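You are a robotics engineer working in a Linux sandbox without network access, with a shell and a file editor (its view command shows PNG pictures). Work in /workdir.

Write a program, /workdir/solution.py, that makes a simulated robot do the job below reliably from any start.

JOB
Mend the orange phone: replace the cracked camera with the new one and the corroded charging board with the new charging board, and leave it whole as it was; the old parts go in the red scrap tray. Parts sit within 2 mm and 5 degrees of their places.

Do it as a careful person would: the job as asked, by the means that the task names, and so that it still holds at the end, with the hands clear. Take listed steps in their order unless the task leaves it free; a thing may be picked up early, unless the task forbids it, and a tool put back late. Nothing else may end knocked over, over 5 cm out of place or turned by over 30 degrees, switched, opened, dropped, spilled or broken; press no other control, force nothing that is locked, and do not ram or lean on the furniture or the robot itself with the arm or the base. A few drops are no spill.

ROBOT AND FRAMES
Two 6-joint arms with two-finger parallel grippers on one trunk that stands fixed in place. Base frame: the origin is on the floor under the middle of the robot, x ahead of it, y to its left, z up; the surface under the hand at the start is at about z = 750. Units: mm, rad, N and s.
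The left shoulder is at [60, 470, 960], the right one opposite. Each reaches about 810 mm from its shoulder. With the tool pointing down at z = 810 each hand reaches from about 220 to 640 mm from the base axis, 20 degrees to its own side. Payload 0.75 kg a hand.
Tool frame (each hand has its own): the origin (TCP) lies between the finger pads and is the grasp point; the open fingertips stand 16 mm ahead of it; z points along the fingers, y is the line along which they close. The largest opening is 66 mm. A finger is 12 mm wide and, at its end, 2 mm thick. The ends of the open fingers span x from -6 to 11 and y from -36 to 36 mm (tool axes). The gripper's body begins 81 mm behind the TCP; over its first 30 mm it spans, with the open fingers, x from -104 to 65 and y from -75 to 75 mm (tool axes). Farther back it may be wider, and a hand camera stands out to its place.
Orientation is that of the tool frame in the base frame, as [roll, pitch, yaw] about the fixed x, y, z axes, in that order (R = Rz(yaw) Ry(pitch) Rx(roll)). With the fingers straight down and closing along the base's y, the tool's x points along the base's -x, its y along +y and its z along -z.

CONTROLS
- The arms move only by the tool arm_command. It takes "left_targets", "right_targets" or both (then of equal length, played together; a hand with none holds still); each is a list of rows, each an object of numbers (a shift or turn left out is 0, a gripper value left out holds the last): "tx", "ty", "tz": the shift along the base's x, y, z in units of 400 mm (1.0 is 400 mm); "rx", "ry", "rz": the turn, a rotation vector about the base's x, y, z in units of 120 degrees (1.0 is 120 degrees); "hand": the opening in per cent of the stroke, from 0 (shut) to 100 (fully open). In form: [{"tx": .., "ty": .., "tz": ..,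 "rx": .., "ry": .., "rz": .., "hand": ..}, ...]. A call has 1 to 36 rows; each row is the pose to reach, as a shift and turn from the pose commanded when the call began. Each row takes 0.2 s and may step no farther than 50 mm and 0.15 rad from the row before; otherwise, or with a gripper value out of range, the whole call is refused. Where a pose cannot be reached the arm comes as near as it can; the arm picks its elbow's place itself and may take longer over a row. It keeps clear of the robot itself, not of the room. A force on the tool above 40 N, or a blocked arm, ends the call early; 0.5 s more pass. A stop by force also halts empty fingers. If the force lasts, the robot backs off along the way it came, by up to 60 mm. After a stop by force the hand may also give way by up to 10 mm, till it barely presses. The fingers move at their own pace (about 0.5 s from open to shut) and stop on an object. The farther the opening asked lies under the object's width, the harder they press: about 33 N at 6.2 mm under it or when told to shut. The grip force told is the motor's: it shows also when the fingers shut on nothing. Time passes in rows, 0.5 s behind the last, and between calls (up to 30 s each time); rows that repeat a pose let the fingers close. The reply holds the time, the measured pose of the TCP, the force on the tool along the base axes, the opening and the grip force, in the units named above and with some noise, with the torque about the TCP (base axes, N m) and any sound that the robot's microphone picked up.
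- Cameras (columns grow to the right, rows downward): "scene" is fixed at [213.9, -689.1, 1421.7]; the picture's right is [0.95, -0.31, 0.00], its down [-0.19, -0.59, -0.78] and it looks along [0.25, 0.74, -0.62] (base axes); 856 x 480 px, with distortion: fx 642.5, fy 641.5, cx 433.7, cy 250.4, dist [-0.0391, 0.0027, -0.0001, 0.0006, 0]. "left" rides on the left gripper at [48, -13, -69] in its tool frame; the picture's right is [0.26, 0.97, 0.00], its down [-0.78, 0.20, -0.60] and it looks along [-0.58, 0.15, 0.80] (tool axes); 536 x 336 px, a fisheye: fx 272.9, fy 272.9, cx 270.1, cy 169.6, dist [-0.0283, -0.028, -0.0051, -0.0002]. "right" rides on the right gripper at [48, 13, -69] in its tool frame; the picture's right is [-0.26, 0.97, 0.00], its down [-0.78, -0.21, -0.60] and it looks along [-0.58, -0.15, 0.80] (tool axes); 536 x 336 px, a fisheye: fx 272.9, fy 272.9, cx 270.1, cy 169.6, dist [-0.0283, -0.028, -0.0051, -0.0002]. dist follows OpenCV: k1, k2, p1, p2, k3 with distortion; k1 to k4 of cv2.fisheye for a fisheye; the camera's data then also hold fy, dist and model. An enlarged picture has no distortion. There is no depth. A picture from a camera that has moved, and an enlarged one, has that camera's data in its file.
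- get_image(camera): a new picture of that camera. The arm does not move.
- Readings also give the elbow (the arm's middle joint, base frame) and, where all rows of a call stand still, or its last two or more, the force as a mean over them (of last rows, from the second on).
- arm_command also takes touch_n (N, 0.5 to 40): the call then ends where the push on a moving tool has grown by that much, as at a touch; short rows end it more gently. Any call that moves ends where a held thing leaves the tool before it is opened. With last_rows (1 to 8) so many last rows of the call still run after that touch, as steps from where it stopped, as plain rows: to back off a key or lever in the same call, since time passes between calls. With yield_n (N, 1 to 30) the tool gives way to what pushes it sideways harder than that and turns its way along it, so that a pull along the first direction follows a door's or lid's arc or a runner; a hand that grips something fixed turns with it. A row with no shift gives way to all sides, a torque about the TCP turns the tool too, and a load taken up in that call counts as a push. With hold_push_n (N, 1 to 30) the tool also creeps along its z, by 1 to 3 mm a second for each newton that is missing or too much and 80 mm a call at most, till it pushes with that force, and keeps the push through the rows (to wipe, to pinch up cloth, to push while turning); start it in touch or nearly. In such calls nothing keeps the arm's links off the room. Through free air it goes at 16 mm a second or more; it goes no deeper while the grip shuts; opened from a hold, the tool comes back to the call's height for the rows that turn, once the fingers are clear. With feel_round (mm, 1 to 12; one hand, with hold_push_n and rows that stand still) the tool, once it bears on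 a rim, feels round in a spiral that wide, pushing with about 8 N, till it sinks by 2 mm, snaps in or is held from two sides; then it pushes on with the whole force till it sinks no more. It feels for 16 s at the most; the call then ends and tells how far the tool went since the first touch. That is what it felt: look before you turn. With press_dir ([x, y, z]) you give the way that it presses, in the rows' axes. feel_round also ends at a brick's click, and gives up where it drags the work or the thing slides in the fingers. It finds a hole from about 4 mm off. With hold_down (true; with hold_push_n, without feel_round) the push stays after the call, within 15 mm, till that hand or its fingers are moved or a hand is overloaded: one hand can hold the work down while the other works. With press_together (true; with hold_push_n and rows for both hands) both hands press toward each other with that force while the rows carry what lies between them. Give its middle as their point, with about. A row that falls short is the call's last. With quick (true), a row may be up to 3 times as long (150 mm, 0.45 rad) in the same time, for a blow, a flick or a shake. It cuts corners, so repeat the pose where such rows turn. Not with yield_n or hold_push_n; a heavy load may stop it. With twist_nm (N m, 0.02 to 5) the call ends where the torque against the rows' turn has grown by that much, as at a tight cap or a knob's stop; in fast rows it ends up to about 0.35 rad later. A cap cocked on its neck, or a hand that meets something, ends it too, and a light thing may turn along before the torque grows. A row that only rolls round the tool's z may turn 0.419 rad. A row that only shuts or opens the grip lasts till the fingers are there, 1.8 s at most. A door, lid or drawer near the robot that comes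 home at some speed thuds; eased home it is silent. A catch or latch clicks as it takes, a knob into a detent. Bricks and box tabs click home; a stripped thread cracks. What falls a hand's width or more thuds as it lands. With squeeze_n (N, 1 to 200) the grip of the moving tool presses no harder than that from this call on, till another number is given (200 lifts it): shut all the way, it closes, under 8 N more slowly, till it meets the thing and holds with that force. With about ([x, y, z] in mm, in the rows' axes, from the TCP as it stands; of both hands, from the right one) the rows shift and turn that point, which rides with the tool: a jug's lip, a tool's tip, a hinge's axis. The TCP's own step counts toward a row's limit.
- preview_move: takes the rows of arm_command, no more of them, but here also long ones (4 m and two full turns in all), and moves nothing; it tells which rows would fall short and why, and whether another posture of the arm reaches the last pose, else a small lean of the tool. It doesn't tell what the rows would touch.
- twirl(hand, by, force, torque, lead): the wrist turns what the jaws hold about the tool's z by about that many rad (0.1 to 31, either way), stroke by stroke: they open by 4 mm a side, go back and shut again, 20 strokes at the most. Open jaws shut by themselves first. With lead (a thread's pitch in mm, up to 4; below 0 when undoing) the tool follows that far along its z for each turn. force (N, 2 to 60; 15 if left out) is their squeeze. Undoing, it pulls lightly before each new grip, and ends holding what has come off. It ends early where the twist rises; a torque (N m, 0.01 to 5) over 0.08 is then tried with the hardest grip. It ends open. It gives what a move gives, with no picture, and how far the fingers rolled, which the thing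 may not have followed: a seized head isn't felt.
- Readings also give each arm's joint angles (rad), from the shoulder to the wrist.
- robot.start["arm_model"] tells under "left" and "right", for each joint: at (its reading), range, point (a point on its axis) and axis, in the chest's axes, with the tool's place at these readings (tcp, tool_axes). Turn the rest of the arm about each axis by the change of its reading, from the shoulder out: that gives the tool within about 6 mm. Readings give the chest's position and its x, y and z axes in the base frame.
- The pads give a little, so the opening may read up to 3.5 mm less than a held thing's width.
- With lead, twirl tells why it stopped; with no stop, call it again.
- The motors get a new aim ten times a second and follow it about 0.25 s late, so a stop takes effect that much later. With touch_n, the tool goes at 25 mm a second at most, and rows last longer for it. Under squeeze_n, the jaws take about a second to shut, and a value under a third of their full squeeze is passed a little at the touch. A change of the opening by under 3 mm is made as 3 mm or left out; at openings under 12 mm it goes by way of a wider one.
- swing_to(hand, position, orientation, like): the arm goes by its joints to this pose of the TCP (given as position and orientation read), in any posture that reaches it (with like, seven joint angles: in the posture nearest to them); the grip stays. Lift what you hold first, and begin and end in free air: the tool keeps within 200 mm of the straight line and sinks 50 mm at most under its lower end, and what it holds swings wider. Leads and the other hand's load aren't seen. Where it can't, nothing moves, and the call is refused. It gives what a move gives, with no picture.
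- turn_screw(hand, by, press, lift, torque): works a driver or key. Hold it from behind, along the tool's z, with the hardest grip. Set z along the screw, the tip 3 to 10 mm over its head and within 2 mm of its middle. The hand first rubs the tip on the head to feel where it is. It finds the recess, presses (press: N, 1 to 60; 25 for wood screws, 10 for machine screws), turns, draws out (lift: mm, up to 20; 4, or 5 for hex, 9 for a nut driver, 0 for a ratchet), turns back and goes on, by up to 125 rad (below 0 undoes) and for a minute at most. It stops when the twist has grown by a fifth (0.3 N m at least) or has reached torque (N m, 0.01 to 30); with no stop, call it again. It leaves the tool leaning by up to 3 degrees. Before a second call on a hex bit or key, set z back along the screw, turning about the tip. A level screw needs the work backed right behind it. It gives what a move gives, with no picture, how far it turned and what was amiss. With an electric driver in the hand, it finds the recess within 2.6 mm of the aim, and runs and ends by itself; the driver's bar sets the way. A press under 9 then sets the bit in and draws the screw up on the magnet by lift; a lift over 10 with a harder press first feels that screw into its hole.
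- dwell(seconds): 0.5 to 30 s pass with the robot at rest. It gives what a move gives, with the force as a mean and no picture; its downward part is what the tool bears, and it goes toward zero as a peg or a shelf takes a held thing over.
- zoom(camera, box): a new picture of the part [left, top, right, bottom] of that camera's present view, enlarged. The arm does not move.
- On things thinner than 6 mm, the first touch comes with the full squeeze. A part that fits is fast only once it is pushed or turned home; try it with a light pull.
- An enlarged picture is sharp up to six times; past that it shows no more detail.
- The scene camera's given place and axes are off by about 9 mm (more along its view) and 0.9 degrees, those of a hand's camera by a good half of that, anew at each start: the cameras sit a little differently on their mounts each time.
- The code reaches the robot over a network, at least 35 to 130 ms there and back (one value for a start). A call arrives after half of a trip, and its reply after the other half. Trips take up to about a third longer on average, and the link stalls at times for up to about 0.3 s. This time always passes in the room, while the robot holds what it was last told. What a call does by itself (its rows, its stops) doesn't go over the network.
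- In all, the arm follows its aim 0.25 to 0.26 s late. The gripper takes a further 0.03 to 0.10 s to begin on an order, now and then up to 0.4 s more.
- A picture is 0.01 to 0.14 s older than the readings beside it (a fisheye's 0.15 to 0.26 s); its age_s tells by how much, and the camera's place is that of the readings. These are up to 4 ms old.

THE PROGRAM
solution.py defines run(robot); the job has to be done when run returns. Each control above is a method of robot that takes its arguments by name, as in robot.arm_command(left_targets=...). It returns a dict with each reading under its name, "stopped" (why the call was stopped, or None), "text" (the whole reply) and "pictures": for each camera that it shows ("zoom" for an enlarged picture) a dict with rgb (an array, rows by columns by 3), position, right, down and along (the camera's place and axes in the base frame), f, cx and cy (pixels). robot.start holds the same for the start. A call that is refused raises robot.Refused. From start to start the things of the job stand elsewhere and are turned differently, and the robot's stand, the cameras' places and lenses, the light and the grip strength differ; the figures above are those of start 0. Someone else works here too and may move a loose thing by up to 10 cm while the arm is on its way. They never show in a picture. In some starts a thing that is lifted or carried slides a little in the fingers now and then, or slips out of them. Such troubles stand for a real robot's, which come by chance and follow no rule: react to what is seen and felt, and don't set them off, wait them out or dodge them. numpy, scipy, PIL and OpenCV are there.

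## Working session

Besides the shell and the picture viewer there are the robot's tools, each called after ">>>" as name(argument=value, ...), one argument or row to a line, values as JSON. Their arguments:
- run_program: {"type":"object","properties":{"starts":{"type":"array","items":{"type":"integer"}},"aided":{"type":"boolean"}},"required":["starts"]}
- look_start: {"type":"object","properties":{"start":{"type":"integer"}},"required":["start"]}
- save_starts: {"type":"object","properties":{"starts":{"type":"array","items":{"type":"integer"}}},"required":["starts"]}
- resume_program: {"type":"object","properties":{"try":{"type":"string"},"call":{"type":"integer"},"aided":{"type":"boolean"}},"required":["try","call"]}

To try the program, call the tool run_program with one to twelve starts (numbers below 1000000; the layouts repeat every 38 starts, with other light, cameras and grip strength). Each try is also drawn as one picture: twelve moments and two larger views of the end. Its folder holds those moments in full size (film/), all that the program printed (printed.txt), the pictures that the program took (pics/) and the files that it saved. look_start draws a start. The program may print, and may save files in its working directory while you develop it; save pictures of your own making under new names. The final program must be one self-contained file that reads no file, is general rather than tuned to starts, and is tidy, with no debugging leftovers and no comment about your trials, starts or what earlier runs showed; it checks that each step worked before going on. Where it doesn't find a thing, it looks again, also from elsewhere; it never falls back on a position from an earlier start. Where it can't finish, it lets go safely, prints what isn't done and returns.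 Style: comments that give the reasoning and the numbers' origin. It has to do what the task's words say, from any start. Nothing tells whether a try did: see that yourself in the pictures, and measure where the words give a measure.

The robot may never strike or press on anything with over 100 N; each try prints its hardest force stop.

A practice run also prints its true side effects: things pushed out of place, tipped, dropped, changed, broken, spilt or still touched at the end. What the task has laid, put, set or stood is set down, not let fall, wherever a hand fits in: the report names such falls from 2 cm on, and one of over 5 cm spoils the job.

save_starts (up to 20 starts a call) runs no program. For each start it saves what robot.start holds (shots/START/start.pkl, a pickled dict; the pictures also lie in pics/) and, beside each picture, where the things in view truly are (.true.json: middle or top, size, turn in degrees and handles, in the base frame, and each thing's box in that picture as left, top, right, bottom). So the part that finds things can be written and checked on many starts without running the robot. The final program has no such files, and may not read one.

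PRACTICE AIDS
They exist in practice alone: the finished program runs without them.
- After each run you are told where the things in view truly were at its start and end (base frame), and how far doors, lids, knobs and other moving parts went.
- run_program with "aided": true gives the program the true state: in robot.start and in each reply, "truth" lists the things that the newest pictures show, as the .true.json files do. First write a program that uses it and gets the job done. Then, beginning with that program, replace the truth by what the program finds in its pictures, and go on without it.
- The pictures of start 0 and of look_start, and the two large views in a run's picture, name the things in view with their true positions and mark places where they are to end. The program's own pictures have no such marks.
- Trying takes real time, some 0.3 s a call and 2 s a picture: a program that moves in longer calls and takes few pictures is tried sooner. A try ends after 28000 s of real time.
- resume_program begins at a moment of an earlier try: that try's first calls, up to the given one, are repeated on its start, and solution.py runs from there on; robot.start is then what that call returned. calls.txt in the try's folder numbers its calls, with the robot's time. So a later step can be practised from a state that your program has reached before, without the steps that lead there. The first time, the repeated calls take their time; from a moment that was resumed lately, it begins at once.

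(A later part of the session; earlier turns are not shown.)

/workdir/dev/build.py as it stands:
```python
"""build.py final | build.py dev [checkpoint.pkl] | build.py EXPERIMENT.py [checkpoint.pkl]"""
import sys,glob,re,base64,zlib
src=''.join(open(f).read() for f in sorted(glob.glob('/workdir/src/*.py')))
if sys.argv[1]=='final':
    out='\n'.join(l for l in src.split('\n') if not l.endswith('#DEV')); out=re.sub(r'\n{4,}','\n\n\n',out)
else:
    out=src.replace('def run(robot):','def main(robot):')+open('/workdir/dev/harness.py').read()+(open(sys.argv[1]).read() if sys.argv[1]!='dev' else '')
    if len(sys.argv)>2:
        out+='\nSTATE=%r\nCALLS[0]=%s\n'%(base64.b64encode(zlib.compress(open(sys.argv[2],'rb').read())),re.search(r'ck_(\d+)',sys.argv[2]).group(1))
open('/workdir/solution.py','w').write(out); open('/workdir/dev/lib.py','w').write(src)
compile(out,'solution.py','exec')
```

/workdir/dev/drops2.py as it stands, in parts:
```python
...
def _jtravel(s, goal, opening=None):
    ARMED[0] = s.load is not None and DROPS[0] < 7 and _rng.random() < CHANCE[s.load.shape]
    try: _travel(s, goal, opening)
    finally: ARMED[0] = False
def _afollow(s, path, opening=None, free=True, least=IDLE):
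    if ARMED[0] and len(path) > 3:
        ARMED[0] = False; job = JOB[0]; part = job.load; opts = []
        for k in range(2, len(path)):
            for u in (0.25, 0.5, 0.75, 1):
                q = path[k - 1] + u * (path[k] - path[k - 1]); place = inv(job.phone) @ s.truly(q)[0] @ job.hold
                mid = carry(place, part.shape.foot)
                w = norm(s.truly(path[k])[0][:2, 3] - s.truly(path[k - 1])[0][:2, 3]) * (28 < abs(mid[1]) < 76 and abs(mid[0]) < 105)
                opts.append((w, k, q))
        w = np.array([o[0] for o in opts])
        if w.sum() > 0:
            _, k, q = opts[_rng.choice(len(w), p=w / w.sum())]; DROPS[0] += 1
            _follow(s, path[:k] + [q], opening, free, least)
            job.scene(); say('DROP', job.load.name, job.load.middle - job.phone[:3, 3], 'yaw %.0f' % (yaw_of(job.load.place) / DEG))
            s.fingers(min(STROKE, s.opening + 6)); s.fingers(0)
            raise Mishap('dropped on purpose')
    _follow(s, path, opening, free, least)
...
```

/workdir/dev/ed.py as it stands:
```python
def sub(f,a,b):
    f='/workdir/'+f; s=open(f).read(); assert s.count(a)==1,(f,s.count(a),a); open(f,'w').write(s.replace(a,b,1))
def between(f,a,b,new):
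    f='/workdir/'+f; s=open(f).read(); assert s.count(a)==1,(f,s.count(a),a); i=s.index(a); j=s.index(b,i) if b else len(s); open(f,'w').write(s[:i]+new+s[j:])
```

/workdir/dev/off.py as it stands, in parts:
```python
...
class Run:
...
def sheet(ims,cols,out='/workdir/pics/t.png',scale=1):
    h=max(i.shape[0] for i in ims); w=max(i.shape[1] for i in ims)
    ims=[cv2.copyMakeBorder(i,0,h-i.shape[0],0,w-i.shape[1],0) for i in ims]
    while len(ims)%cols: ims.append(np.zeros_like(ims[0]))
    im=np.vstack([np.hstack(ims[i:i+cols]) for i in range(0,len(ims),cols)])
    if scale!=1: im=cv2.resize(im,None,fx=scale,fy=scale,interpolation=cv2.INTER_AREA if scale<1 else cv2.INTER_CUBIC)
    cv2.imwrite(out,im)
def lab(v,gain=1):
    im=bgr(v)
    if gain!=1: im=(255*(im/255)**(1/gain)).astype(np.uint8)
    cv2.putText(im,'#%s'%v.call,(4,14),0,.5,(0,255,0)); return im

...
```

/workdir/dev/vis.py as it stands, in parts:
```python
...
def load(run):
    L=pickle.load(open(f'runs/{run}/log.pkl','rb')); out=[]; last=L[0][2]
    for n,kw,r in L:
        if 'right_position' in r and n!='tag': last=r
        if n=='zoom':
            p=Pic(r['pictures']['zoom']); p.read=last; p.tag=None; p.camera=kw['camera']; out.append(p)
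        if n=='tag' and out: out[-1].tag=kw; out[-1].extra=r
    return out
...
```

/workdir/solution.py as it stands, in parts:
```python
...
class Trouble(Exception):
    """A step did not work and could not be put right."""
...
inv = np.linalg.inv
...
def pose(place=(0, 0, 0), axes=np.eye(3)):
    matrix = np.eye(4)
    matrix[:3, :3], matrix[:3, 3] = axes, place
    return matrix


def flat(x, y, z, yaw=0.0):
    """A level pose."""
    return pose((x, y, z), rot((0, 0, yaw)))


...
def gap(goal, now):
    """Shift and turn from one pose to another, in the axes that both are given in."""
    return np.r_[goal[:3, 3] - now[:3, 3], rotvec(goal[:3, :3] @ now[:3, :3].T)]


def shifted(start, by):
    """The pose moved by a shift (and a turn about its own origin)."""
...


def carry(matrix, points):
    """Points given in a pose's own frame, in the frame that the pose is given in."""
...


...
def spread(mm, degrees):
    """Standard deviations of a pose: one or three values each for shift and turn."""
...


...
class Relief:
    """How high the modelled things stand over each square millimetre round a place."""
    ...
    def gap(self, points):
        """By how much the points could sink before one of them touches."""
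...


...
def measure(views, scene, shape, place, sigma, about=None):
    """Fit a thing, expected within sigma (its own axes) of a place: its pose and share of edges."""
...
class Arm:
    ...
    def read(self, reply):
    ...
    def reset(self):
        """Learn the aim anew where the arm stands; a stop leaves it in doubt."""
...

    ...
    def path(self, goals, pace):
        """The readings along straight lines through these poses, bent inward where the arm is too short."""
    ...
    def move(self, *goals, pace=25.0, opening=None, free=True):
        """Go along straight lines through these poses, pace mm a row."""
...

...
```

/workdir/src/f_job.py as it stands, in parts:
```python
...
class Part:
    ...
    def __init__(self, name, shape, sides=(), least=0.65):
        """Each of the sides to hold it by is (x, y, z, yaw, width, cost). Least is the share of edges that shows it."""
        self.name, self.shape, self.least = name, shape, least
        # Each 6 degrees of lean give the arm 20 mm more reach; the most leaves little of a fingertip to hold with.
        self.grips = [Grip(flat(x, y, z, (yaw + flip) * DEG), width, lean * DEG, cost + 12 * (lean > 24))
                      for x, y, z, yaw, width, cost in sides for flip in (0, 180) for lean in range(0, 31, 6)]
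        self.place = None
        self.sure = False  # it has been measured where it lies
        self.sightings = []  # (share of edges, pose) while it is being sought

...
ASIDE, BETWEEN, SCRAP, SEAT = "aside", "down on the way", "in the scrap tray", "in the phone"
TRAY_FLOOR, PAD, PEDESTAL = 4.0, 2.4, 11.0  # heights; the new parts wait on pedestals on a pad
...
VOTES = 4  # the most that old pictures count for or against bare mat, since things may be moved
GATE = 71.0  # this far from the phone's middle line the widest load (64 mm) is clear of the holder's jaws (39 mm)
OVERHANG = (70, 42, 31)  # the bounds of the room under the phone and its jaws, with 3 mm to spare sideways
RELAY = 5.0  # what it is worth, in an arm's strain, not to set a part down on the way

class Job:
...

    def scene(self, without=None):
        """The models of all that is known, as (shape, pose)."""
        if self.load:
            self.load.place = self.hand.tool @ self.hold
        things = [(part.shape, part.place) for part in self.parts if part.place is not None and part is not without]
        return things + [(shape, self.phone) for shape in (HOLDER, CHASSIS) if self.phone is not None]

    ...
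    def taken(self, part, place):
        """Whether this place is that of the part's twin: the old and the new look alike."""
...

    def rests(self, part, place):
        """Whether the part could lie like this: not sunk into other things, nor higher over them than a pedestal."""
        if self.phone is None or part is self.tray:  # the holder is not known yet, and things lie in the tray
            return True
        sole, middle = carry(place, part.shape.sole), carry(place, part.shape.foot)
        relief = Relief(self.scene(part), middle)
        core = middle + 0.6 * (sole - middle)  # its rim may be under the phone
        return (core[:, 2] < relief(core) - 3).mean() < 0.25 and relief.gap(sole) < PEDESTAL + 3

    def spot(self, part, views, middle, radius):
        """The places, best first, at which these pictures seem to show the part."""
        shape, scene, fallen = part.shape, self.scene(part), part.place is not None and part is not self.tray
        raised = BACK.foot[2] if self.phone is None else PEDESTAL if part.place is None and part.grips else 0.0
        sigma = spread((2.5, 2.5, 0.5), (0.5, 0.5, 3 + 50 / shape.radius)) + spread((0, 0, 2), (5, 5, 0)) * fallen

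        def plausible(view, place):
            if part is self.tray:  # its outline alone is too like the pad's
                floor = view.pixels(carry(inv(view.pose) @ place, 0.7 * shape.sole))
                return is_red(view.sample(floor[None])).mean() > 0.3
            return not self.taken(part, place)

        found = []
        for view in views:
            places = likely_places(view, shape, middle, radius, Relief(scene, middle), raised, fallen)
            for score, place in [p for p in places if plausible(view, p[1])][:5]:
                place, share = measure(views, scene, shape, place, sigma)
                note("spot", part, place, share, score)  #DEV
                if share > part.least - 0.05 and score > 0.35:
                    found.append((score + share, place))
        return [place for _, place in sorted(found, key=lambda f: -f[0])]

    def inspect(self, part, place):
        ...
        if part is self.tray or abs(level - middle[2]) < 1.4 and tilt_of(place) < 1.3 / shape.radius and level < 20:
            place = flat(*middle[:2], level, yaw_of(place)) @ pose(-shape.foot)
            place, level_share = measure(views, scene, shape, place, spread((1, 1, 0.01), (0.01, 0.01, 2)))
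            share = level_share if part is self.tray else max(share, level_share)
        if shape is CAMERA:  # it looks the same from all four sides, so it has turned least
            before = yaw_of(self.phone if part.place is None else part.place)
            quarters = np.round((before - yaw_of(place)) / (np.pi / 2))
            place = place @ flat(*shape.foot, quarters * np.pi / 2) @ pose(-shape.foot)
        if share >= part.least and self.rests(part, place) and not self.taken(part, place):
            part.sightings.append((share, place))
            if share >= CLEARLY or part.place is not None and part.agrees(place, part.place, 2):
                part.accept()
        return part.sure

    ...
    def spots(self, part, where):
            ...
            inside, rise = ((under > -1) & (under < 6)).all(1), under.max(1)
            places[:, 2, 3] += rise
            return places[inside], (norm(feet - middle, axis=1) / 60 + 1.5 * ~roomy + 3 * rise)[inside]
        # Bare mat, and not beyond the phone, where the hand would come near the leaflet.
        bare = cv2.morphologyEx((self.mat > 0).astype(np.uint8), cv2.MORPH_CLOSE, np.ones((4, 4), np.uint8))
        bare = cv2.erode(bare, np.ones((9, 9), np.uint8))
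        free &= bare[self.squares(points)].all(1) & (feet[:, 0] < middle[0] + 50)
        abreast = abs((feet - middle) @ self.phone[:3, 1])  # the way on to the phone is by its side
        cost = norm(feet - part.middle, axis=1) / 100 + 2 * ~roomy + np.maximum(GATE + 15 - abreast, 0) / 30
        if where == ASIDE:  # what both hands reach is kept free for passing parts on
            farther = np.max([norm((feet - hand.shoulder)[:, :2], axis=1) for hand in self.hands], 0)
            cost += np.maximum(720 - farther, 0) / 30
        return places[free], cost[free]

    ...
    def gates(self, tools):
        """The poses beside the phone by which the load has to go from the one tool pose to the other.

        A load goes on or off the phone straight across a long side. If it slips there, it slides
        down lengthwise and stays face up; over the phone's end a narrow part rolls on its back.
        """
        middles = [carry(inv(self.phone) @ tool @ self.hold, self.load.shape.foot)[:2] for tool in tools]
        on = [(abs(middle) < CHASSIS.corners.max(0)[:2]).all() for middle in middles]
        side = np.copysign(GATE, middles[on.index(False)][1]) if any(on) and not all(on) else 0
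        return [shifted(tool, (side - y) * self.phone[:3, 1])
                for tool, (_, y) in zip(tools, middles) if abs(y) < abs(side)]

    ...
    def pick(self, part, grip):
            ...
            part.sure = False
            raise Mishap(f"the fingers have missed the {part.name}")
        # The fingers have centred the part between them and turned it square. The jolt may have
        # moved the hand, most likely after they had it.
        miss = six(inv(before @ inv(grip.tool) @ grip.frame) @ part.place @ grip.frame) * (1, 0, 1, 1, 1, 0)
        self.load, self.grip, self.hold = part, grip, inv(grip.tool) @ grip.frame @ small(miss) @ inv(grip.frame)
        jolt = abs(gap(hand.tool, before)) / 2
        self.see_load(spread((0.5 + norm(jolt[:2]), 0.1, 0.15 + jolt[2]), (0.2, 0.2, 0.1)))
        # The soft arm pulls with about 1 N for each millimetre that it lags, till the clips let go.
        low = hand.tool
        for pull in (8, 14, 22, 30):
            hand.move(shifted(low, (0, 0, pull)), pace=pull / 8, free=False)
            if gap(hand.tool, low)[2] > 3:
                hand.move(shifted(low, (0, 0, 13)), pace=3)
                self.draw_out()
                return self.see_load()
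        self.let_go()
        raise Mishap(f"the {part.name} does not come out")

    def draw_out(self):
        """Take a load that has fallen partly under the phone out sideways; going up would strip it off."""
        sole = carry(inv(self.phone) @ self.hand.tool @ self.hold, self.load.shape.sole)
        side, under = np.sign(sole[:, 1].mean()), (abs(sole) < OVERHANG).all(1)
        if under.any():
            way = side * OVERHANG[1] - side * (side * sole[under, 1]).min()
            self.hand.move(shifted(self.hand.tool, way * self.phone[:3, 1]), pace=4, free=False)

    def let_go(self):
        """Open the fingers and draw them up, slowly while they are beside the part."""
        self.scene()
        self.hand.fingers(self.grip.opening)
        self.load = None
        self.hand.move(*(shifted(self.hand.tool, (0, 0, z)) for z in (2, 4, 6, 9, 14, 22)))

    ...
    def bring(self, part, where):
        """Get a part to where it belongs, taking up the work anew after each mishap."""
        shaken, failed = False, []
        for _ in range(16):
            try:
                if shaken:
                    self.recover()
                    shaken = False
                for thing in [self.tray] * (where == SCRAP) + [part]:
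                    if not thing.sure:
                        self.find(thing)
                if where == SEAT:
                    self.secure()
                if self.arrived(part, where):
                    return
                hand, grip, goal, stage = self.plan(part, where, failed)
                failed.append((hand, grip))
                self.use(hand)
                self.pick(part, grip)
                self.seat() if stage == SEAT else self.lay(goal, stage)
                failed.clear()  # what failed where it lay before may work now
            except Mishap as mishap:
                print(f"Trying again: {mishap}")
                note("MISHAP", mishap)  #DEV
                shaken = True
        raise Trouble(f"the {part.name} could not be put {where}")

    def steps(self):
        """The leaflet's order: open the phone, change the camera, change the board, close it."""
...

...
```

```bash
cd /workdir && python3 - <<'EOF'
import sys
sys.path.insert(0,'dev')
from ed import sub,between
f='src/f_job.py'
sub(f,'''GATE = 71.0  # this far from the phone's middle line the widest load (64 mm) is clear of the holder's jaws (39 mm)
OVERHANG = (70, 42, 31)  # the bounds of the room under the phone and its jaws, with 3 mm to spare sideways
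''','''OVERHANG, CHINK = (69, 41, 31), (84, 50, 2)  # the bounds of the room under the phone and under the holder's plate
''')
sub(f,'''        self.place = None
        self.sure = False  # it has been measured where it lies
''','''        self.gate = 53 + np.ptp(shape.corners[:, 1]) / 2  # this far to the phone's side it is clear of the holder
        self.place = None
        self.sure = False  # it has been measured where it lies
''')
sub(f,"np.maximum(GATE + 15 - abreast, 0) / 30","np.maximum(part.gate - abreast, 0) / 30")
sub(f,"side = np.copysign(GATE, middles","side = np.copysign(self.load.gate, middles")
sub(f,'''    def scene(self, without=None):
        """The models of all that is known, as (shape, pose)."""
''','''    def scene(self, *without):
        """The models of all that is known, as (shape, pose)."""
''')
sub(f,"if part.place is not None and part is not without]","if part.place is not None and part not in without]")
between(f,"    def rests(self, part, place):","    def spot(self",'''    def rests(self, part, place, views):
        """Whether the part could lie like this: not sunk into other things, nor higher over them than a pedestal."""
        if self.phone is None or part is self.tray:  # the holder is not known yet, and things lie in the tray
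            return True
        sole, middle = carry(place, part.shape.sole), carry(place, part.shape.foot)
        core = middle + 0.6 * (sole - middle)  # its rim may be under the phone
        for other in self.parts:  # a loose thing that is in its way may have been shoved aside
            if other.sure and other.place is not self.phone:
                if (Relief([(other.shape, other.place)], middle)(core) > np.maximum(core[:, 2], 0) + 3).any():
                    _, share = measure(views, self.scene(part, other), other.shape, other.place, spread(1, 1))
                    other.sure = share >= other.least
        relief = Relief(self.scene(part, *(other for other in self.parts if not other.sure)), middle)
        return (core[:, 2] < relief(core) - 3).mean() < 0.25 and relief.gap(sole) < PEDESTAL + 3

''')
sub(f,"if share >= part.least and self.rests(part, place) and not self.taken(part, place):","if share >= part.least and not self.taken(part, place) and self.rests(part, place, views):")
sub(f,'''                for thing in [self.tray] * (where == SCRAP) + [part]:
''','''                for thing in (self.tray, part, *self.parts):
''')
sub(f,'''        # The soft arm pulls with about 1 N''','''        self.draw_out(CHINK)
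        # The soft arm pulls with about 1 N''')
sub(f,'''                self.draw_out()
''','''                self.draw_out(OVERHANG)
''')
between(f,"    def draw_out(self):","    def let_go",'''    def draw_out(self, room):
        """Take a load that has fallen partly under something out sideways; going up would strip it off."""
        sole = carry(inv(self.phone) @ self.hand.tool @ self.hold, self.load.shape.sole)
        side, under = np.sign(sole[:, 1].mean()), (abs(sole) < room).all(1)
        if under.any():
            way = side * (room[1] + 3 - (side * sole[under, 1]).min())
            self.hand.move(shifted(self.hand.tool, way * self.phone[:3, 1]), pace=2, free=False)

''')
EOF
cat > dev/res1.py <<'EOF'


_restore = restore
def restore(blob, robot):
    job, left = _restore(blob, robot)
    h = job.hand = job.hands[0]; h.read(robot.start); h.aim = h.q.copy(); h.reset(); h.looked = None
    p = job.steps()[-left][0]; p.place = job.phone @ flat(*WHERE) @ pose(-p.shape.foot); p.sure = False
    Job.review = lambda s: None
    global_steps = Job.steps
    return job, left
_bring = Job.bring; N = [0]
def _b(s, part, where):
    _bring(s, part, where); N[0] += 1
    if N[0] >= 1: raise Trouble('enough')
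Job.bring = _b
WHERE = (-18.6, 64.6, 0, 0.07)
EOF
python3 dev/build.py dev/res1.py runs/041_start233/ck_320.pkl && sed -i 's/^CALLS\[0\]=320/CALLS[0]=418/' solution.py && tail -1 solution.py; grep -n "PLAN" runs/041_start233/out.txt | sed -n 8,14p | cut -c1-80
```

```text
CALLS[0]=418
258:[263] PLAN in the scrap tray right grip [-48.   0.] 0 lean 6 corroded chargi
287:[291] PLAN in the scrap tray right grip [-48.   0.] 0 lean 12 corroded charg
308:[320] PLAN in the phone right grip [-48.   0.] 0 lean 0 new charging board [
336:[354] PLAN in the phone right grip [-48.   0.] 0 lean 0 new charging board [
346:[368] PLAN in the phone right grip [-48.   0.] 0 lean 0 new charging board [
374:[399] PLAN in the phone right grip [-48.   0.] 0 lean 0 new charging board [
397:[418] PLAN in the phone right grip [-52.5   0. ] 90 lean 6 new charging boar
```

>>> resume_program(
  try="041_start233",
  call=418,
  aided=true,
)

```text
start 233: the program ran to its end; ended at 1622 s after 461 calls; force stops 0; side effects: none; picture: runs/042_start233/film.png
truly, at the start (base frame, mm): phone chassis middle [450.0, -194.0, 782.0], turned -90.0 degrees; new camera middle [401.0, -49.0, 764.0], turned -90.0 degrees; new charging board middle [339.0, -47.0, 763.0], turned -88.0 degrees; phone back middle [450.0, -194.0, 786.0], turned -90.0 degrees; red scrap tray top [549.0, -87.0, 754.0], turned -125.0 degrees; cleaning caddy middle [450.0, 147.0, 761.0], turned -90.0 degrees; scrap tray middle [549.0, -87.0, 760.0], turned -125.0 degrees; battery cell middle [325.0, -455.0, 763.0], turned -90.0 degrees; battery cell middle [325.0, -489.0, 763.0], turned -90.0 degrees; battery cell middle [325.0, -523.0, 763.0], turned -90.0 degrees; contact plate middle [440.0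, -500.0, 762.0], turned -90.0 degrees; battery cell middle [325.0, -557.0, 763.0], turned -90.0 degrees; battery cell middle [325.0, -591.0, 763.0], turned -90.0 degrees; cell spacer middle [545.0, -500.0, 760.0], turned -90.0 degrees; battery cell middle [325.0, -625.0, 763.0], turned -90.0 degrees
truly, at the end (base frame, mm): phone chassis middle [450.0, -194.0, 782.0], turned -90.0 degrees; new camera middle [501.0, -177.0, 786.0], turned -90.0 degrees; new charging board middle [433.0, -130.0, 752.0], turned -92.0 degrees; mainboard cover middle [329.0, -149.0, 753.0], turned -90.0 degrees; speaker housing middle [375.0, -360.0, 753.0], turned -32.0 degrees; slim battery middle [315.0, -284.0, 752.0], turned -60.0 degrees; phone back middle [451.0, -299.0, 753.0], turned -90.0 degrees; cracked camera middle [526.0, -101.0, 757.0], turned -60.0 degrees; corroded charging board middle [571.0, -102.0, 756.0], turned -30.0 degrees; red scrap tray top [549.0, -87.0, 754.0], turned -125.0 degrees; battery cell middle [325.0, -455.0, 763.0], turned -90.0 degrees; polishing cloth middle [437.0, 439.0, 769.0], its own corners [[398.0, 439.0, 751.0], [456.0, 363.0, 751.0], [380.0, 464.0, 776.0], [455.0, 559.0, 751.0]], 23% lying open; battery cell middle [325.0, -489.0, 763.0], turned -90.0 degrees; battery cell middle [325.0, -523.0, 763.0], turned -90.0 degrees; cleaning caddy middle [450.0, 147.0, 761.0], turned -90.0 degrees; contact plate middle [440.0, -500.0, 762.0], turned -90.0 degrees
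Trying again: stopped in row 8 (right hand): the held thing left the tool; the commanded pose is now the measured one
Trying again: stopped in row 8 (right hand): the held thing left the tool; the commanded pose is now the measured one
Trying again: stopped in row 8 (right hand): the held thing left the tool; the commanded pose is now the measured one
Trying again: stopped in row 8 (right hand): the held thing left the tool; the commanded pose is now the measured one
Trying again: stopped in row 8 (right hand): the held thing left the tool; the commanded pose is now the measured one
Trying again: stopped in row 9 (right hand): the held thing left the tool; the commanded pose is now the measured one
Trying again: stopped in row 8 (right hand): the held thing left the tool; the commanded pose is now the measured one
Trying again: stopped in row 12 (right hand): the held thing left the tool; the commanded pose is now the measured one
Trying again: stopped in row 9 (right hand): the held thing left the tool; the commanded pose is now the measured one
Trying again: stopped in row 11 (right hand): the held thing left the tool; the commanded pose is now the measured one
Trying again: stopped in row 7 (right hand): the held thing left the tool; the commanded pose is now the measured one
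Trying again: stopped in row 7 (right hand): the held thing left the tool; the commanded pose is now the measured one
Trying again: stopped in row 7 (right hand): the held thing left the tool; the commanded pose is now the measured one
Trying again: stopped in row 8 (right hand): the held thing left the tool; the commanded pose is now the measured one
Trying again: stopped in row 11 (right hand): the held thing left the tool; the commanded pose is now the measured one
Trying again: stopped in row 3 (right hand): the held thing left the tool; the commanded pose is now the measured one
Stopped: the new charging board could not be put in the phone. Not done: new charging board in the phone; mainboard cover in the phone; speaker housing in the phone; battery in the phone; phone back in the phone.
```

```bash
cd /workdir && grep -vE "spot|located|settle" runs/042_start233/out.txt | sed -n 1,40p | cut -c1-190; cat > /tmp/a2.py <<'EOF'
import sys; sys.path.insert(0,'/workdir/dev')
from off import *
R=Run('042_start233',418)
ks=sorted(R.views)[:16]; print(ks)
sheet([cv2.resize(lab(R.views[k],1.3),(536,336)) for k in (ks[1],ks[3],ks[7],ks[9])],2)
for n in range(440,450):
    e=R.replies[n]
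    if e[0]=='arm_command': print(n,len(e[1].get('right_targets',[])),e[2]['right_position'],e[2]['right_wrist_force'],e[2]['right_opening'],e[2]['stopped'])
EOF
python3 /tmp/a2.py
```

```text
[419] ==== STEP 5 new charging board in the phone real 513
[421]    TRUTH moved new charging board [339.0, -47.0, 763.0] -> [432.0, -129.0, 752.0] -86.0 1
[425] inspected new charging board [-18.64  64.55   0.32] yaw 4.3 tilt 1.0 |true [-18.  65.  -1.] 4 1 0.86
[425] PLAN in the phone right grip [-52.5   0. ] 90 lean 6 new charging board [-21.85  -0.    32.8 ] yaw 0.0 tilt 0.0 off [-0. -0.  0.]  22.5
[429] see new charging board [-18.48  64.59   0.03] yaw 4.3 tilt 0.1 |true [-18.  65.  -1.] 4 1 0.91
[432] see new charging board [-18.46  64.63   0.04] yaw 4.3 tilt 0.1 |true [-18.  65.  -1.] 4 1 0.90
[435]    down [-0.27 -1.05  0.01] [-0.14 -0.08  0.33]
[436] gripped 17.0 [0.1  0.12 0.01]
[438] load new charging board [-18.48  64.48   0.17] yaw 4.4 tilt 0.1 |true [-18.  65.  -1.] 4 1 0.83 [-0.17 -0.03 -0.03  0.13 -0.05 -0.18]
[441]    TEXT ['stopped in row 8 (right hand): the held thing left the tool; the commanded pose is now the measured one']
[441] MISHAP stopped in row 8 (right hand): the held thing left the tool; the commanded pose is now the measured one
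[451] inspected new charging board [-18.37  64.81  -0.06] yaw 3.8 tilt 0.6 |true [-18.  65.  -1.] 4 1 0.92
[451] PLAN in the phone right grip [-52.5   0. ] 90 lean 0 new charging board [-21.85  -0.    32.8 ] yaw 0.0 tilt 0.0 off [-0. -0.  0.]  23.6
[455] see new charging board [-18.31  64.73  -0.01] yaw 4.0 tilt 0.0 |true [-18.  65.  -1.] 4 1 0.91
[458] see new charging board [-18.29  64.7    0.02] yaw 4.0 tilt 0.1 |true [-18.  65.  -1.] 4 1 0.90
[460]    down [-0.65 -0.63  0.26] [-0.15  0.17  0.16]
[461] gripped 17.0 [ 0.5  -0.07  0.12]
[463] load new charging board [-18.37  64.62   0.08] yaw 4.1 tilt 0.1 |true [-18.  65.  -1.] 4 1 0.90 [-0.09 -0.03 -0.07  0.15 -0.16 -0.07]
[466]    TEXT ['stopped in row 8 (right hand): the held thing left the tool; the commanded pose is now the measured one']
[466] MISHAP stopped in row 8 (right hand): the held thing left the tool; the commanded pose is now the measured one
[476] inspected new charging board [-18.34  64.73   0.42] yaw 3.4 tilt 1.3 |true [-18.  65.  -1.] 3 1 0.86
[476] PLAN in the phone right grip [-52.5   0. ] 90 lean 0 new charging board [-21.85  -0.    32.8 ] yaw 0.0 tilt 0.0 off [-0. -0.  0.]  25.0
[480] see new charging board [-18.08  64.73   0.01] yaw 3.4 tilt 0.0 |true [-18.  65.  -1.] 3 1 0.93
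[483] see new charging board [-18.06  64.69   0.04] yaw 3.5 tilt 0.1 |true [-18.  65.  -1.] 3 1 0.90
[485]    down [-0.54 -0.48 -0.89] [-0.18  0.25  0.19]
[487] gripped 17.0 [ 0.08 -0.07  0.11]
[489] load new charging board [-18.1   64.61   0.09] yaw 3.6 tilt 0.2 |true [-18.  65.  -1.] 3 1 0.89 [-0.29 -0.04 -0.01  0.1  -0.13 -0.19]
[492]    TEXT ['stopped in row 8 (right hand): the held thing left the tool; the commanded pose is now the measured one']
[492] MISHAP stopped in row 8 (right hand): the held thing left the tool; the commanded pose is now the measured one
[502] inspected new charging board [-18.02  64.82   0.13] yaw 3.1 tilt 1.2 |true [-18.  65.  -1.] 3 1 0.89
[502] PLAN in the phone right grip [-52.5   0. ] -90 lean 0 new charging board [-21.85  -0.    32.8 ] yaw 0.0 tilt 0.0 off [-0. -0.  0.]  24.9
[507] see new charging board [-17.99  65.    -0.11] yaw 3.0 tilt 0.0 |true [-18.  65.  -1.] 3 1 0.92
[510] see new charging board [-17.94  65.    -0.16] yaw 3.1 tilt 0.0 |true [-18.  65.  -1.] 3 1 0.90
[513]    down [0.54 0.25 0.2 ] [-0.17 -0.11 -0.14]
[514] gripped 17.0 [-0.41 -0.03 -0.03]
[516] load new charging board [-17.98  64.84  -0.57] yaw 3.1 tilt 0.5 |true [-18.  65.  -1.] 3 1 0.92 [ 0.12  0.08 -0.18 -0.05 -0.    0.03]
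[519]    TEXT ['stopped in row 8 (right hand): the held thing left the tool; the commanded pose is now the measured one']
[519] MISHAP stopped in row 8 (right hand): the held thing left the tool; the commanded pose is now the measured one
[530] inspected new charging board [-17.84  64.82   0.1 ] yaw 2.5 tilt 1.1 |true [-18.  65.  -1.] 2 1 0.90
[530] PLAN in the phone right grip [-52.5   0. ] -90 lean 0 new charging board [-21.85  -0.    32.8 ] yaw 0.0 tilt 0.0 off [-0. -0.  0.]  26.4
[421, 422, 424, 425, 428, 429, 431, 432, 437, 438, 447, 448, 450, 451, 454, 455]
440 12 [403.4, -133.0, 771.5] [3.4, 3.7, -16.6] 17.0 None
441 12 [405.6, -133.5, 783.4] [0.9, -0.1, -0.9] 9.9 stopped in row 8 (right hand): the held thing left the tool; the commanded pose is now the measured one
442 3 [406.0, -132.2, 783.8] [3.7, 3.5, -3.7] 9.9 None
443 3 [406.3, -132.0, 784.0] [1.0, 0.1, -3.6] 17.0 None
444 13 [408.0, -128.9, 814.0] [-1.5, -0.5, -4.4] 17.0 None
446 24 [406.5, -134.6, 823.6] [-2.4, -2.0, 1.1] 65.9 None
449 18 [416.8, -154.6, 825.4] [8.5, 8.0, -2.7] 65.9 None
```

View /workdir/pics/t.png

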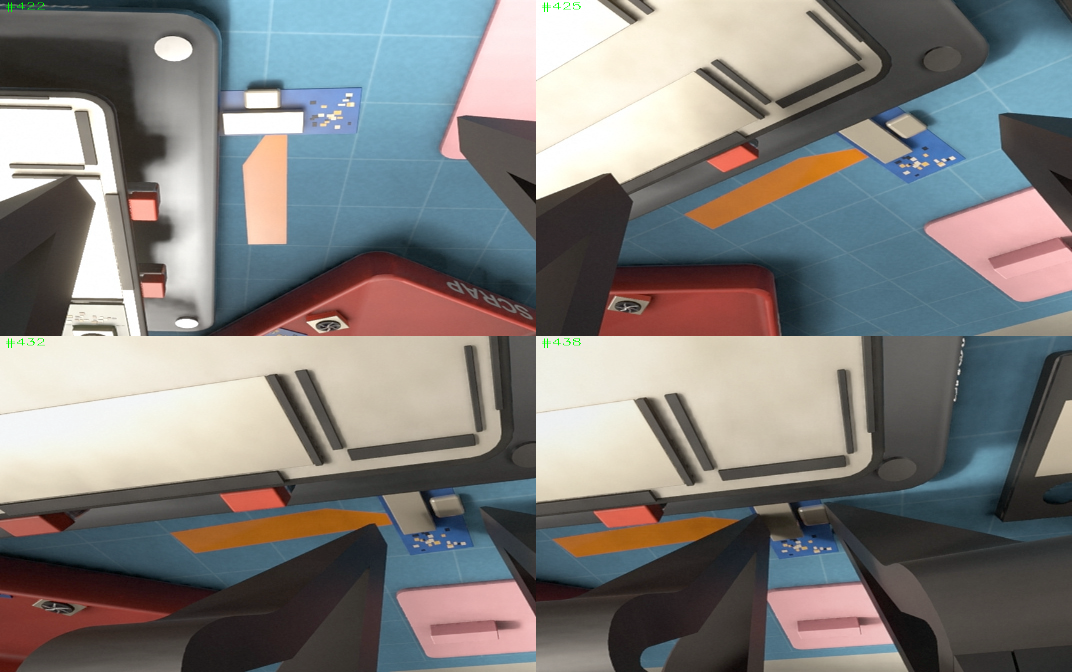

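```bash
cd /workdir && python3 - <<'EOF'
import sys
sys.path.insert(0,'dev')
from ed import sub,between
f='src/f_job.py'
sub(f,'''OVERHANG, CHINK = (69, 41, 31), (84, 50, 2)  # the bounds of the room under the phone and under the holder's plate
''','''OVERHANG = (70, 42, 31)  # the bounds of the room under the phone and its jaws, with 3 mm to spare sideways
''')
sub(f,'''        self.draw_out(CHINK)
''','')
sub(f,"self.draw_out(OVERHANG)","self.draw_out()")
between(f,"    def draw_out(self, room):","    def let_go",'''    def draw_out(self):
        """Take a load that has fallen partly under the phone out sideways; going up would strip it off."""
        sole = carry(inv(self.phone) @ self.hand.tool @ self.hold, self.load.shape.sole)
        side, under = np.sign(sole[:, 1].mean()), (abs(sole) < OVERHANG).all(1)
        if under.any():
            way = side * OVERHANG[1] - side * (side * sole[under, 1]).min()
            self.hand.move(shifted(self.hand.tool, way * self.phone[:3, 1]), pace=4, free=False)

''')
s=open('dev/res1.py').read()
s=s.replace("WHERE = (-18.6, 64.6, 0, 0.07)","WHERE = (-21.7, -57, 40, 0.14)").replace("N[0] >= 1","N[0] >= 2")
open('dev/res1.py','w').write(s)
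EOF
diff /tmp/src_bak10/f_job.py src/f_job.py; python3 dev/build.py dev/res1.py runs/041_start232/ck_75.pkl && sed -i 's/^CALLS\[0\]=75/CALLS[0]=127/' solution.py && tail -1 solution.py; sed -n 122,129p runs/041_start232/calls.txt
```

```text
26a27
>         self.gate = 53 + np.ptp(shape.corners[:, 1]) / 2  # this far to the phone's side it is clear of the holder
69d69
< GATE = 65.0  # this far from the phone's middle line a load is clear of its side
98c98
<     def scene(self, without=None):
---
>     def scene(self, *without):
102c102
<         things = [(part.shape, part.place) for part in self.parts if part.place is not None and part is not without]
---
>         things = [(part.shape, part.place) for part in self.parts if part.place is not None and part not in without]
159c159
<     def rests(self, part, place):
---
>     def rests(self, part, place, views):
164d163
<         relief = Relief(self.scene(part), middle)
165a165,170
>         for other in self.parts:  # a loose thing that is in its way may have been shoved aside
>             if other.sure and other.place is not self.phone:
>                 if (Relief([(other.shape, other.place)], middle)(core) > np.maximum(core[:, 2], 0) + 3).any():
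>                     _, share = measure(views, self.scene(part, other), other.shape, other.place, spread(1, 1))
>                     other.sure = share >= other.least
>         relief = Relief(self.scene(part, *(other for other in self.parts if not other.sure)), middle)
221c226
<         if share >= part.least and self.rests(part, place) and not self.taken(part, place):
---
>         if share >= part.least and not self.taken(part, place) and self.rests(part, place, views):
327c332
<         cost = norm(feet - part.middle, axis=1) / 100 + 2 * ~roomy + np.maximum(GATE + 15 - abreast, 0) / 30
---
>         cost = norm(feet - part.middle, axis=1) / 100 + 2 * ~roomy + np.maximum(part.gate - abreast, 0) / 30
377c382
<         """The pose beside the phone by which the load goes from the one tool pose to the other, if it has to.
---
>         """The poses beside the phone by which the load has to go from the one tool pose to the other.
384,385c389,391
<         return [shifted(tools[near], (np.copysign(GATE, middles[far][1]) - middles[near][1]) * self.phone[:3, 1])
<                 for near, far in ((0, 1), (1, 0)) if on[near] and not on[far]]
---
>         side = np.copysign(self.load.gate, middles[on.index(False)][1]) if any(on) and not all(on) else 0
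>         return [shifted(tool, (side - y) * self.phone[:3, 1])
>                 for tool, (_, y) in zip(tools, middles) if abs(y) < abs(side)]
638c644
<                 for thing in [self.tray] * (where == SCRAP) + [part]:
---
>                 for thing in (self.tray, part, *self.parts):
650c656
<                 failed.pop()
---
>                 failed.clear()  # what failed where it lay before may work now
CALLS[0]=127
122 238.3 s arm_command
123 239.5 s arm_command
124 241.4 s arm_command
125 242.6 s arm_command
126 243.9 s arm_command
127 247.2 s arm_command
128 248.1 s swing_to
129 254.1 s arm_command
```

>>> resume_program(
  try="041_start232",
  call=127,
  aided=true,
)

```text
start 232: the program ran to its end; ended at 414 s after 87 calls; force stops 0; side effects: none; picture: runs/043_start232/film.png
truly, at the start (base frame, mm): phone chassis middle [450.0, -194.0, 782.0], turned -90.0 degrees; new camera middle [401.0, -49.0, 764.0], turned -90.0 degrees; new charging board middle [339.0, -49.0, 763.0], turned -90.0 degrees; phone back middle [450.0, -194.0, 786.0], turned -90.0 degrees; red scrap tray top [520.0, -49.0, 754.0], turned -90.0 degrees; battery cell middle [325.0, -455.0, 763.0], turned -90.0 degrees; battery cell middle [325.0, -489.0, 763.0], turned -90.0 degrees; cleaning caddy middle [450.0, 147.0, 761.0], turned -90.0 degrees; contact plate middle [440.0, -500.0, 762.0], turned -90.0 degrees; battery cell middle [325.0, -523.0, 763.0], turned -90.0 degrees; scrap tray middle [520.0, -49.0, 760.0], turned -90.0 degrees; battery cell middle [325.0, -557.0, 763.0], turned -90.0 degrees; cell spacer middle [545.0, -500.0, 760.0], turned -90.0 degrees; battery cell middle [325.0, -591.0, 763.0], turned -90.0 degrees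; battery cell middle [325.0, -625.0, 763.0], turned -90.0 degrees; leaflet middle [712.0, -216.0, 883.0], turned -88.0 degrees
truly, at the end (base frame, mm): phone chassis middle [450.0, -194.0, 782.0], turned -90.0 degrees; new camera middle [401.0, -49.0, 764.0], turned -90.0 degrees; new charging board middle [339.0, -49.0, 763.0], turned -90.0 degrees; mainboard cover middle [496.0, -194.0, 786.0], turned -90.0 degrees; speaker housing middle [329.0, -224.0, 753.0], turned -90.0 degrees; slim battery middle [329.0, -300.0, 752.0], turned 0.0 degrees; phone back middle [451.0, -320.0, 753.0], turned -86.0 degrees; corroded charging board middle [428.0, -194.0, 785.0], turned -90.0 degrees; red scrap tray top [520.0, -49.0, 754.0], turned -90.0 degrees; battery cell middle [325.0, -455.0, 763.0], turned -90.0 degrees; battery cell middle [325.0, -489.0, 763.0], turned -90.0 degrees; polishing cloth middle [437.0, 439.0, 769.0], its own corners [[398.0, 439.0, 751.0], [456.0, 363.0, 751.0], [380.0, 464.0, 776.0], [455.0, 559.0, 751.0]], 23% lying open; battery cell middle [325.0, -523.0, 763.0], turned -90.0 degrees; cleaning caddy middle [450.0, 147.0, 761.0], turned -90.0 degrees; contact plate middle [440.0, -500.0, 762.0], turned -90.0 degrees; battery cell middle [325.0, -557.0, 763.0], turned -90.0 degrees
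Trying again: the fingers have missed the battery
Stopped: enough. Not done: speaker housing aside; mainboard cover aside; cracked camera in the scrap tray; new camera in the phone; corroded charging board in the scrap tray; new charging board in the phone; mainboard cover in the phone; speaker housing in the phone; battery in the phone; phone back in the phone.
```

```bash
cd /workdir && grep -vE "spot|located" runs/043_start232/out.txt | sed -n 1,44p | cut -c1-190; grep -E "TRUTH moved" runs/041_start232/out.txt runs/041_start94/out.txt | grep back
```

```text
[128] ==== STEP 11 battery aside real 216
[130]    TRUTH moved slim battery [445.0, -194.0, 786.0] -> [431.0, -261.0, 758.0] -85.0 11
[130]    TRUTH moved phone back [451.0, -299.0, 753.0] -> [451.0, -320.0, 753.0] -86.0 0
[134] inspected battery [-19.5  -66.51   6.86] yaw 4.3 tilt 9.2 |true [-19. -67.   0.] 5 11 0.74
[134] PLAN aside right grip [-5.  0.] 90 lean 0 battery [-134.9   -90.15   -0.  ] yaw -60.0 tilt 0.0  8.0
[138] see battery [-18.93 -67.17   6.56] yaw 5.7 tilt 9.2 |true [-19. -67.   0.] 5 11 0.66
[141] see battery [-18.84 -67.05   6.39] yaw 5.5 tilt 9.2 |true [-19. -67.   0.] 5 11 0.68
[143]       settle 1 [-0.25 -0.32 -0.15] [ 0.09 -0.31  0.04]
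[144]    down [1.17 0.   0.8 ] [ 0.04  0.35 -0.01]
[144]       settle 0 [-1.17 -0.   -0.8 ] [-0.04 -0.35  0.01]
[145] gripped 54.3 [0.31 0.09 0.21]
[145] MISHAP the fingers have missed the battery
[156] inspected battery [-24.01 -66.93   4.86] yaw 4.1 tilt 10.5 |true [-24. -67.   0.] 4 11 0.85
[162] inspected phone back [   1.36 -125.25   -0.49] yaw 3.6 tilt 0.3 |true [   1. -126.    0.] 4 0 1.00
[162] PLAN aside right grip [-5.  0.] -90 lean 6 battery [-119.88 -105.13   -0.  ] yaw 90.0 tilt 0.0  8.4
[166] see battery [-24.14 -67.02   4.82] yaw 4.0 tilt 10.5 |true [-24. -67.   0.] 4 11 0.86
[169] see battery [-24.18 -67.04   4.84] yaw 4.0 tilt 10.4 |true [-24. -67.   0.] 4 11 0.85
[170]       settle 0 [-0.19  0.1   0.16] [0.22 0.1  0.14]
[171]    down [-0.41 -1.3   0.17] [-0.35  0.13 -0.35]
[171]       settle 0 [ 0.41  1.3  -0.17] [ 0.35 -0.13  0.35]
[172] gripped 61.0 [-0.82 -0.59  0.18]
[174] load battery [-26.08 -67.62   5.24] yaw 4.1 tilt 10.9 |true [-26. -68.   0.] 4 11 0.88 [ 0.11 -0.04  0.38 -0.76  0.49  0.21]
[179] load battery [-24.62 -69.54  17.89] yaw 4.4 tilt 11.1 |true [-25. -70.  13.] 4 11 0.89 [-0.1  -0.01  0.03  0.13  0.28 -0.02]
[182] load battery [-118.22 -103.79   24.17] yaw 90.1 tilt 0.5 |true [-119. -104.   25.] 90 0 0.85 [ 0.19  0.04 -0.01 -0.39 -0.26  0.03]
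[183]       settle 0 [-0.48  0.61 -1.1 ] [-0.06 -0.1   0.23]
[184] laid -0.5214433572351638
[188] see battery [-120.41 -105.79   -0.25] yaw 89.9 tilt 0.0 |true [-121. -106.    0.] 90 0 0.85
[188] ==== STEP 10 speaker housing aside real 367
[188] PLAN aside right grip [-50.7   0. ] 0 lean 0 speaker housing [-119.97  -30.13   -0.  ] yaw -0.0 tilt 0.0  2.7
[191] see speaker housing [-50.67  -0.03  33.16] yaw 0.1 tilt 0.0 off [-0.02 -0.03  0.06] |true [-51.   0.  33.] 0 0 0.87
[194] see speaker housing [-50.68  -0.03  33.17] yaw 0.1 tilt 0.0 off [-0.03 -0.03  0.07] |true [-51.   0.  33.] 0 0 0.87
[195]       settle 0 [0.02 0.46 1.3 ] [ 0.45 -0.18 -0.  ]
[196]    down [-1.08 -1.01 -0.72] [-0.42  0.25 -0.  ]
[196]       settle 0 [1.08 1.01 0.72] [ 0.42 -0.25  0.  ]
[197]    TEXT ['heard: pop']
[197] gripped 57.2 [0.1  1.1  0.21]
[199] load speaker housing [-50.52  -0.59  33.16] yaw 0.4 tilt 0.2 off [ 0.13 -0.59  0.06] |true [-51.   0.  33.] 0 0 0.90 [ 0.04 -0.14 -0.48 -0.2  -0.32  0.15]
[203] load speaker housing [-51.51  -0.53  45.93] yaw 0.4 tilt 0.4 off [-0.86 -0.53 12.83] |true [-52.   0.  46.] 0 0 0.93 [-0.   -0.01 -0.   -0.   -0.13  0.  ]
[206] load speaker housing [-119.08  -30.04   24.02] yaw -0.2 tilt 0.2 |true [-120.  -30.   24.] 0 1 0.75 [ 0.05 -0.   -0.07 -0.11  0.04  0.01]
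[207]       settle 0 [ 0.28 -0.14  0.41] [ 0.01 -0.19  0.2 ]
[208] laid 0.18969973422726127
[212] see speaker housing [-120.57  -30.59   -0.03] yaw -0.1 tilt 0.0 |true [-121.  -30.    0.] 0 0 0.80
[212] STOPPED enough
[214] real time 429
runs/041_start232/out.txt:[131]    TRUTH moved phone back [450.0, -304.0, 753.0] -> [451.0, -320.0, 753.0] -86.0 0
runs/041_start94/out.txt:[220]    TRUTH moved phone back [450.0, -205.0, 753.0] -> [453.0, -256.0, 753.0] -87.0 0
```

```bash
cd /workdir && rm -rf /tmp/src_bak11 && cp -r src /tmp/src_bak11 && sed 's/\* (28 < abs(mid\[1\]) < 76 and abs(mid\[0\]) < 105)/* (0.5 + (28 < abs(mid[1]) < 86 and abs(mid[0]) < 105))/; s/CHANCE = .*/CHANCE = {BOARD: 0.35, BACK: 0.25, CAMERA: 0.25, BATTERY: 0.35, SPEAKER: 0.45, COVER: 0.35}/; s/DROPS\[0\] < 7/DROPS[0] < 5/' dev/drops2.py > dev/drops3.py && python3 dev/build.py dev/drops3.py && grep -n -E "CHANCE|0.5 \+ \(28" solution.py | cut -c1-200
```

```text
1920:CHANCE = {BOARD: 0.35, BACK: 0.25, CAMERA: 0.25, BATTERY: 0.35, SPEAKER: 0.45, COVER: 0.35}
1922:    ARMED[0] = s.load is not None and DROPS[0] < 5 and _rng.random() < CHANCE[s.load.shape]
1932:                w = norm(s.truly(path[k])[0][:2, 3] - s.truly(path[k - 1])[0][:2, 3]) * (0.5 + (28 < abs(mid[1]) < 86 and abs(mid[0]) < 105))
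```

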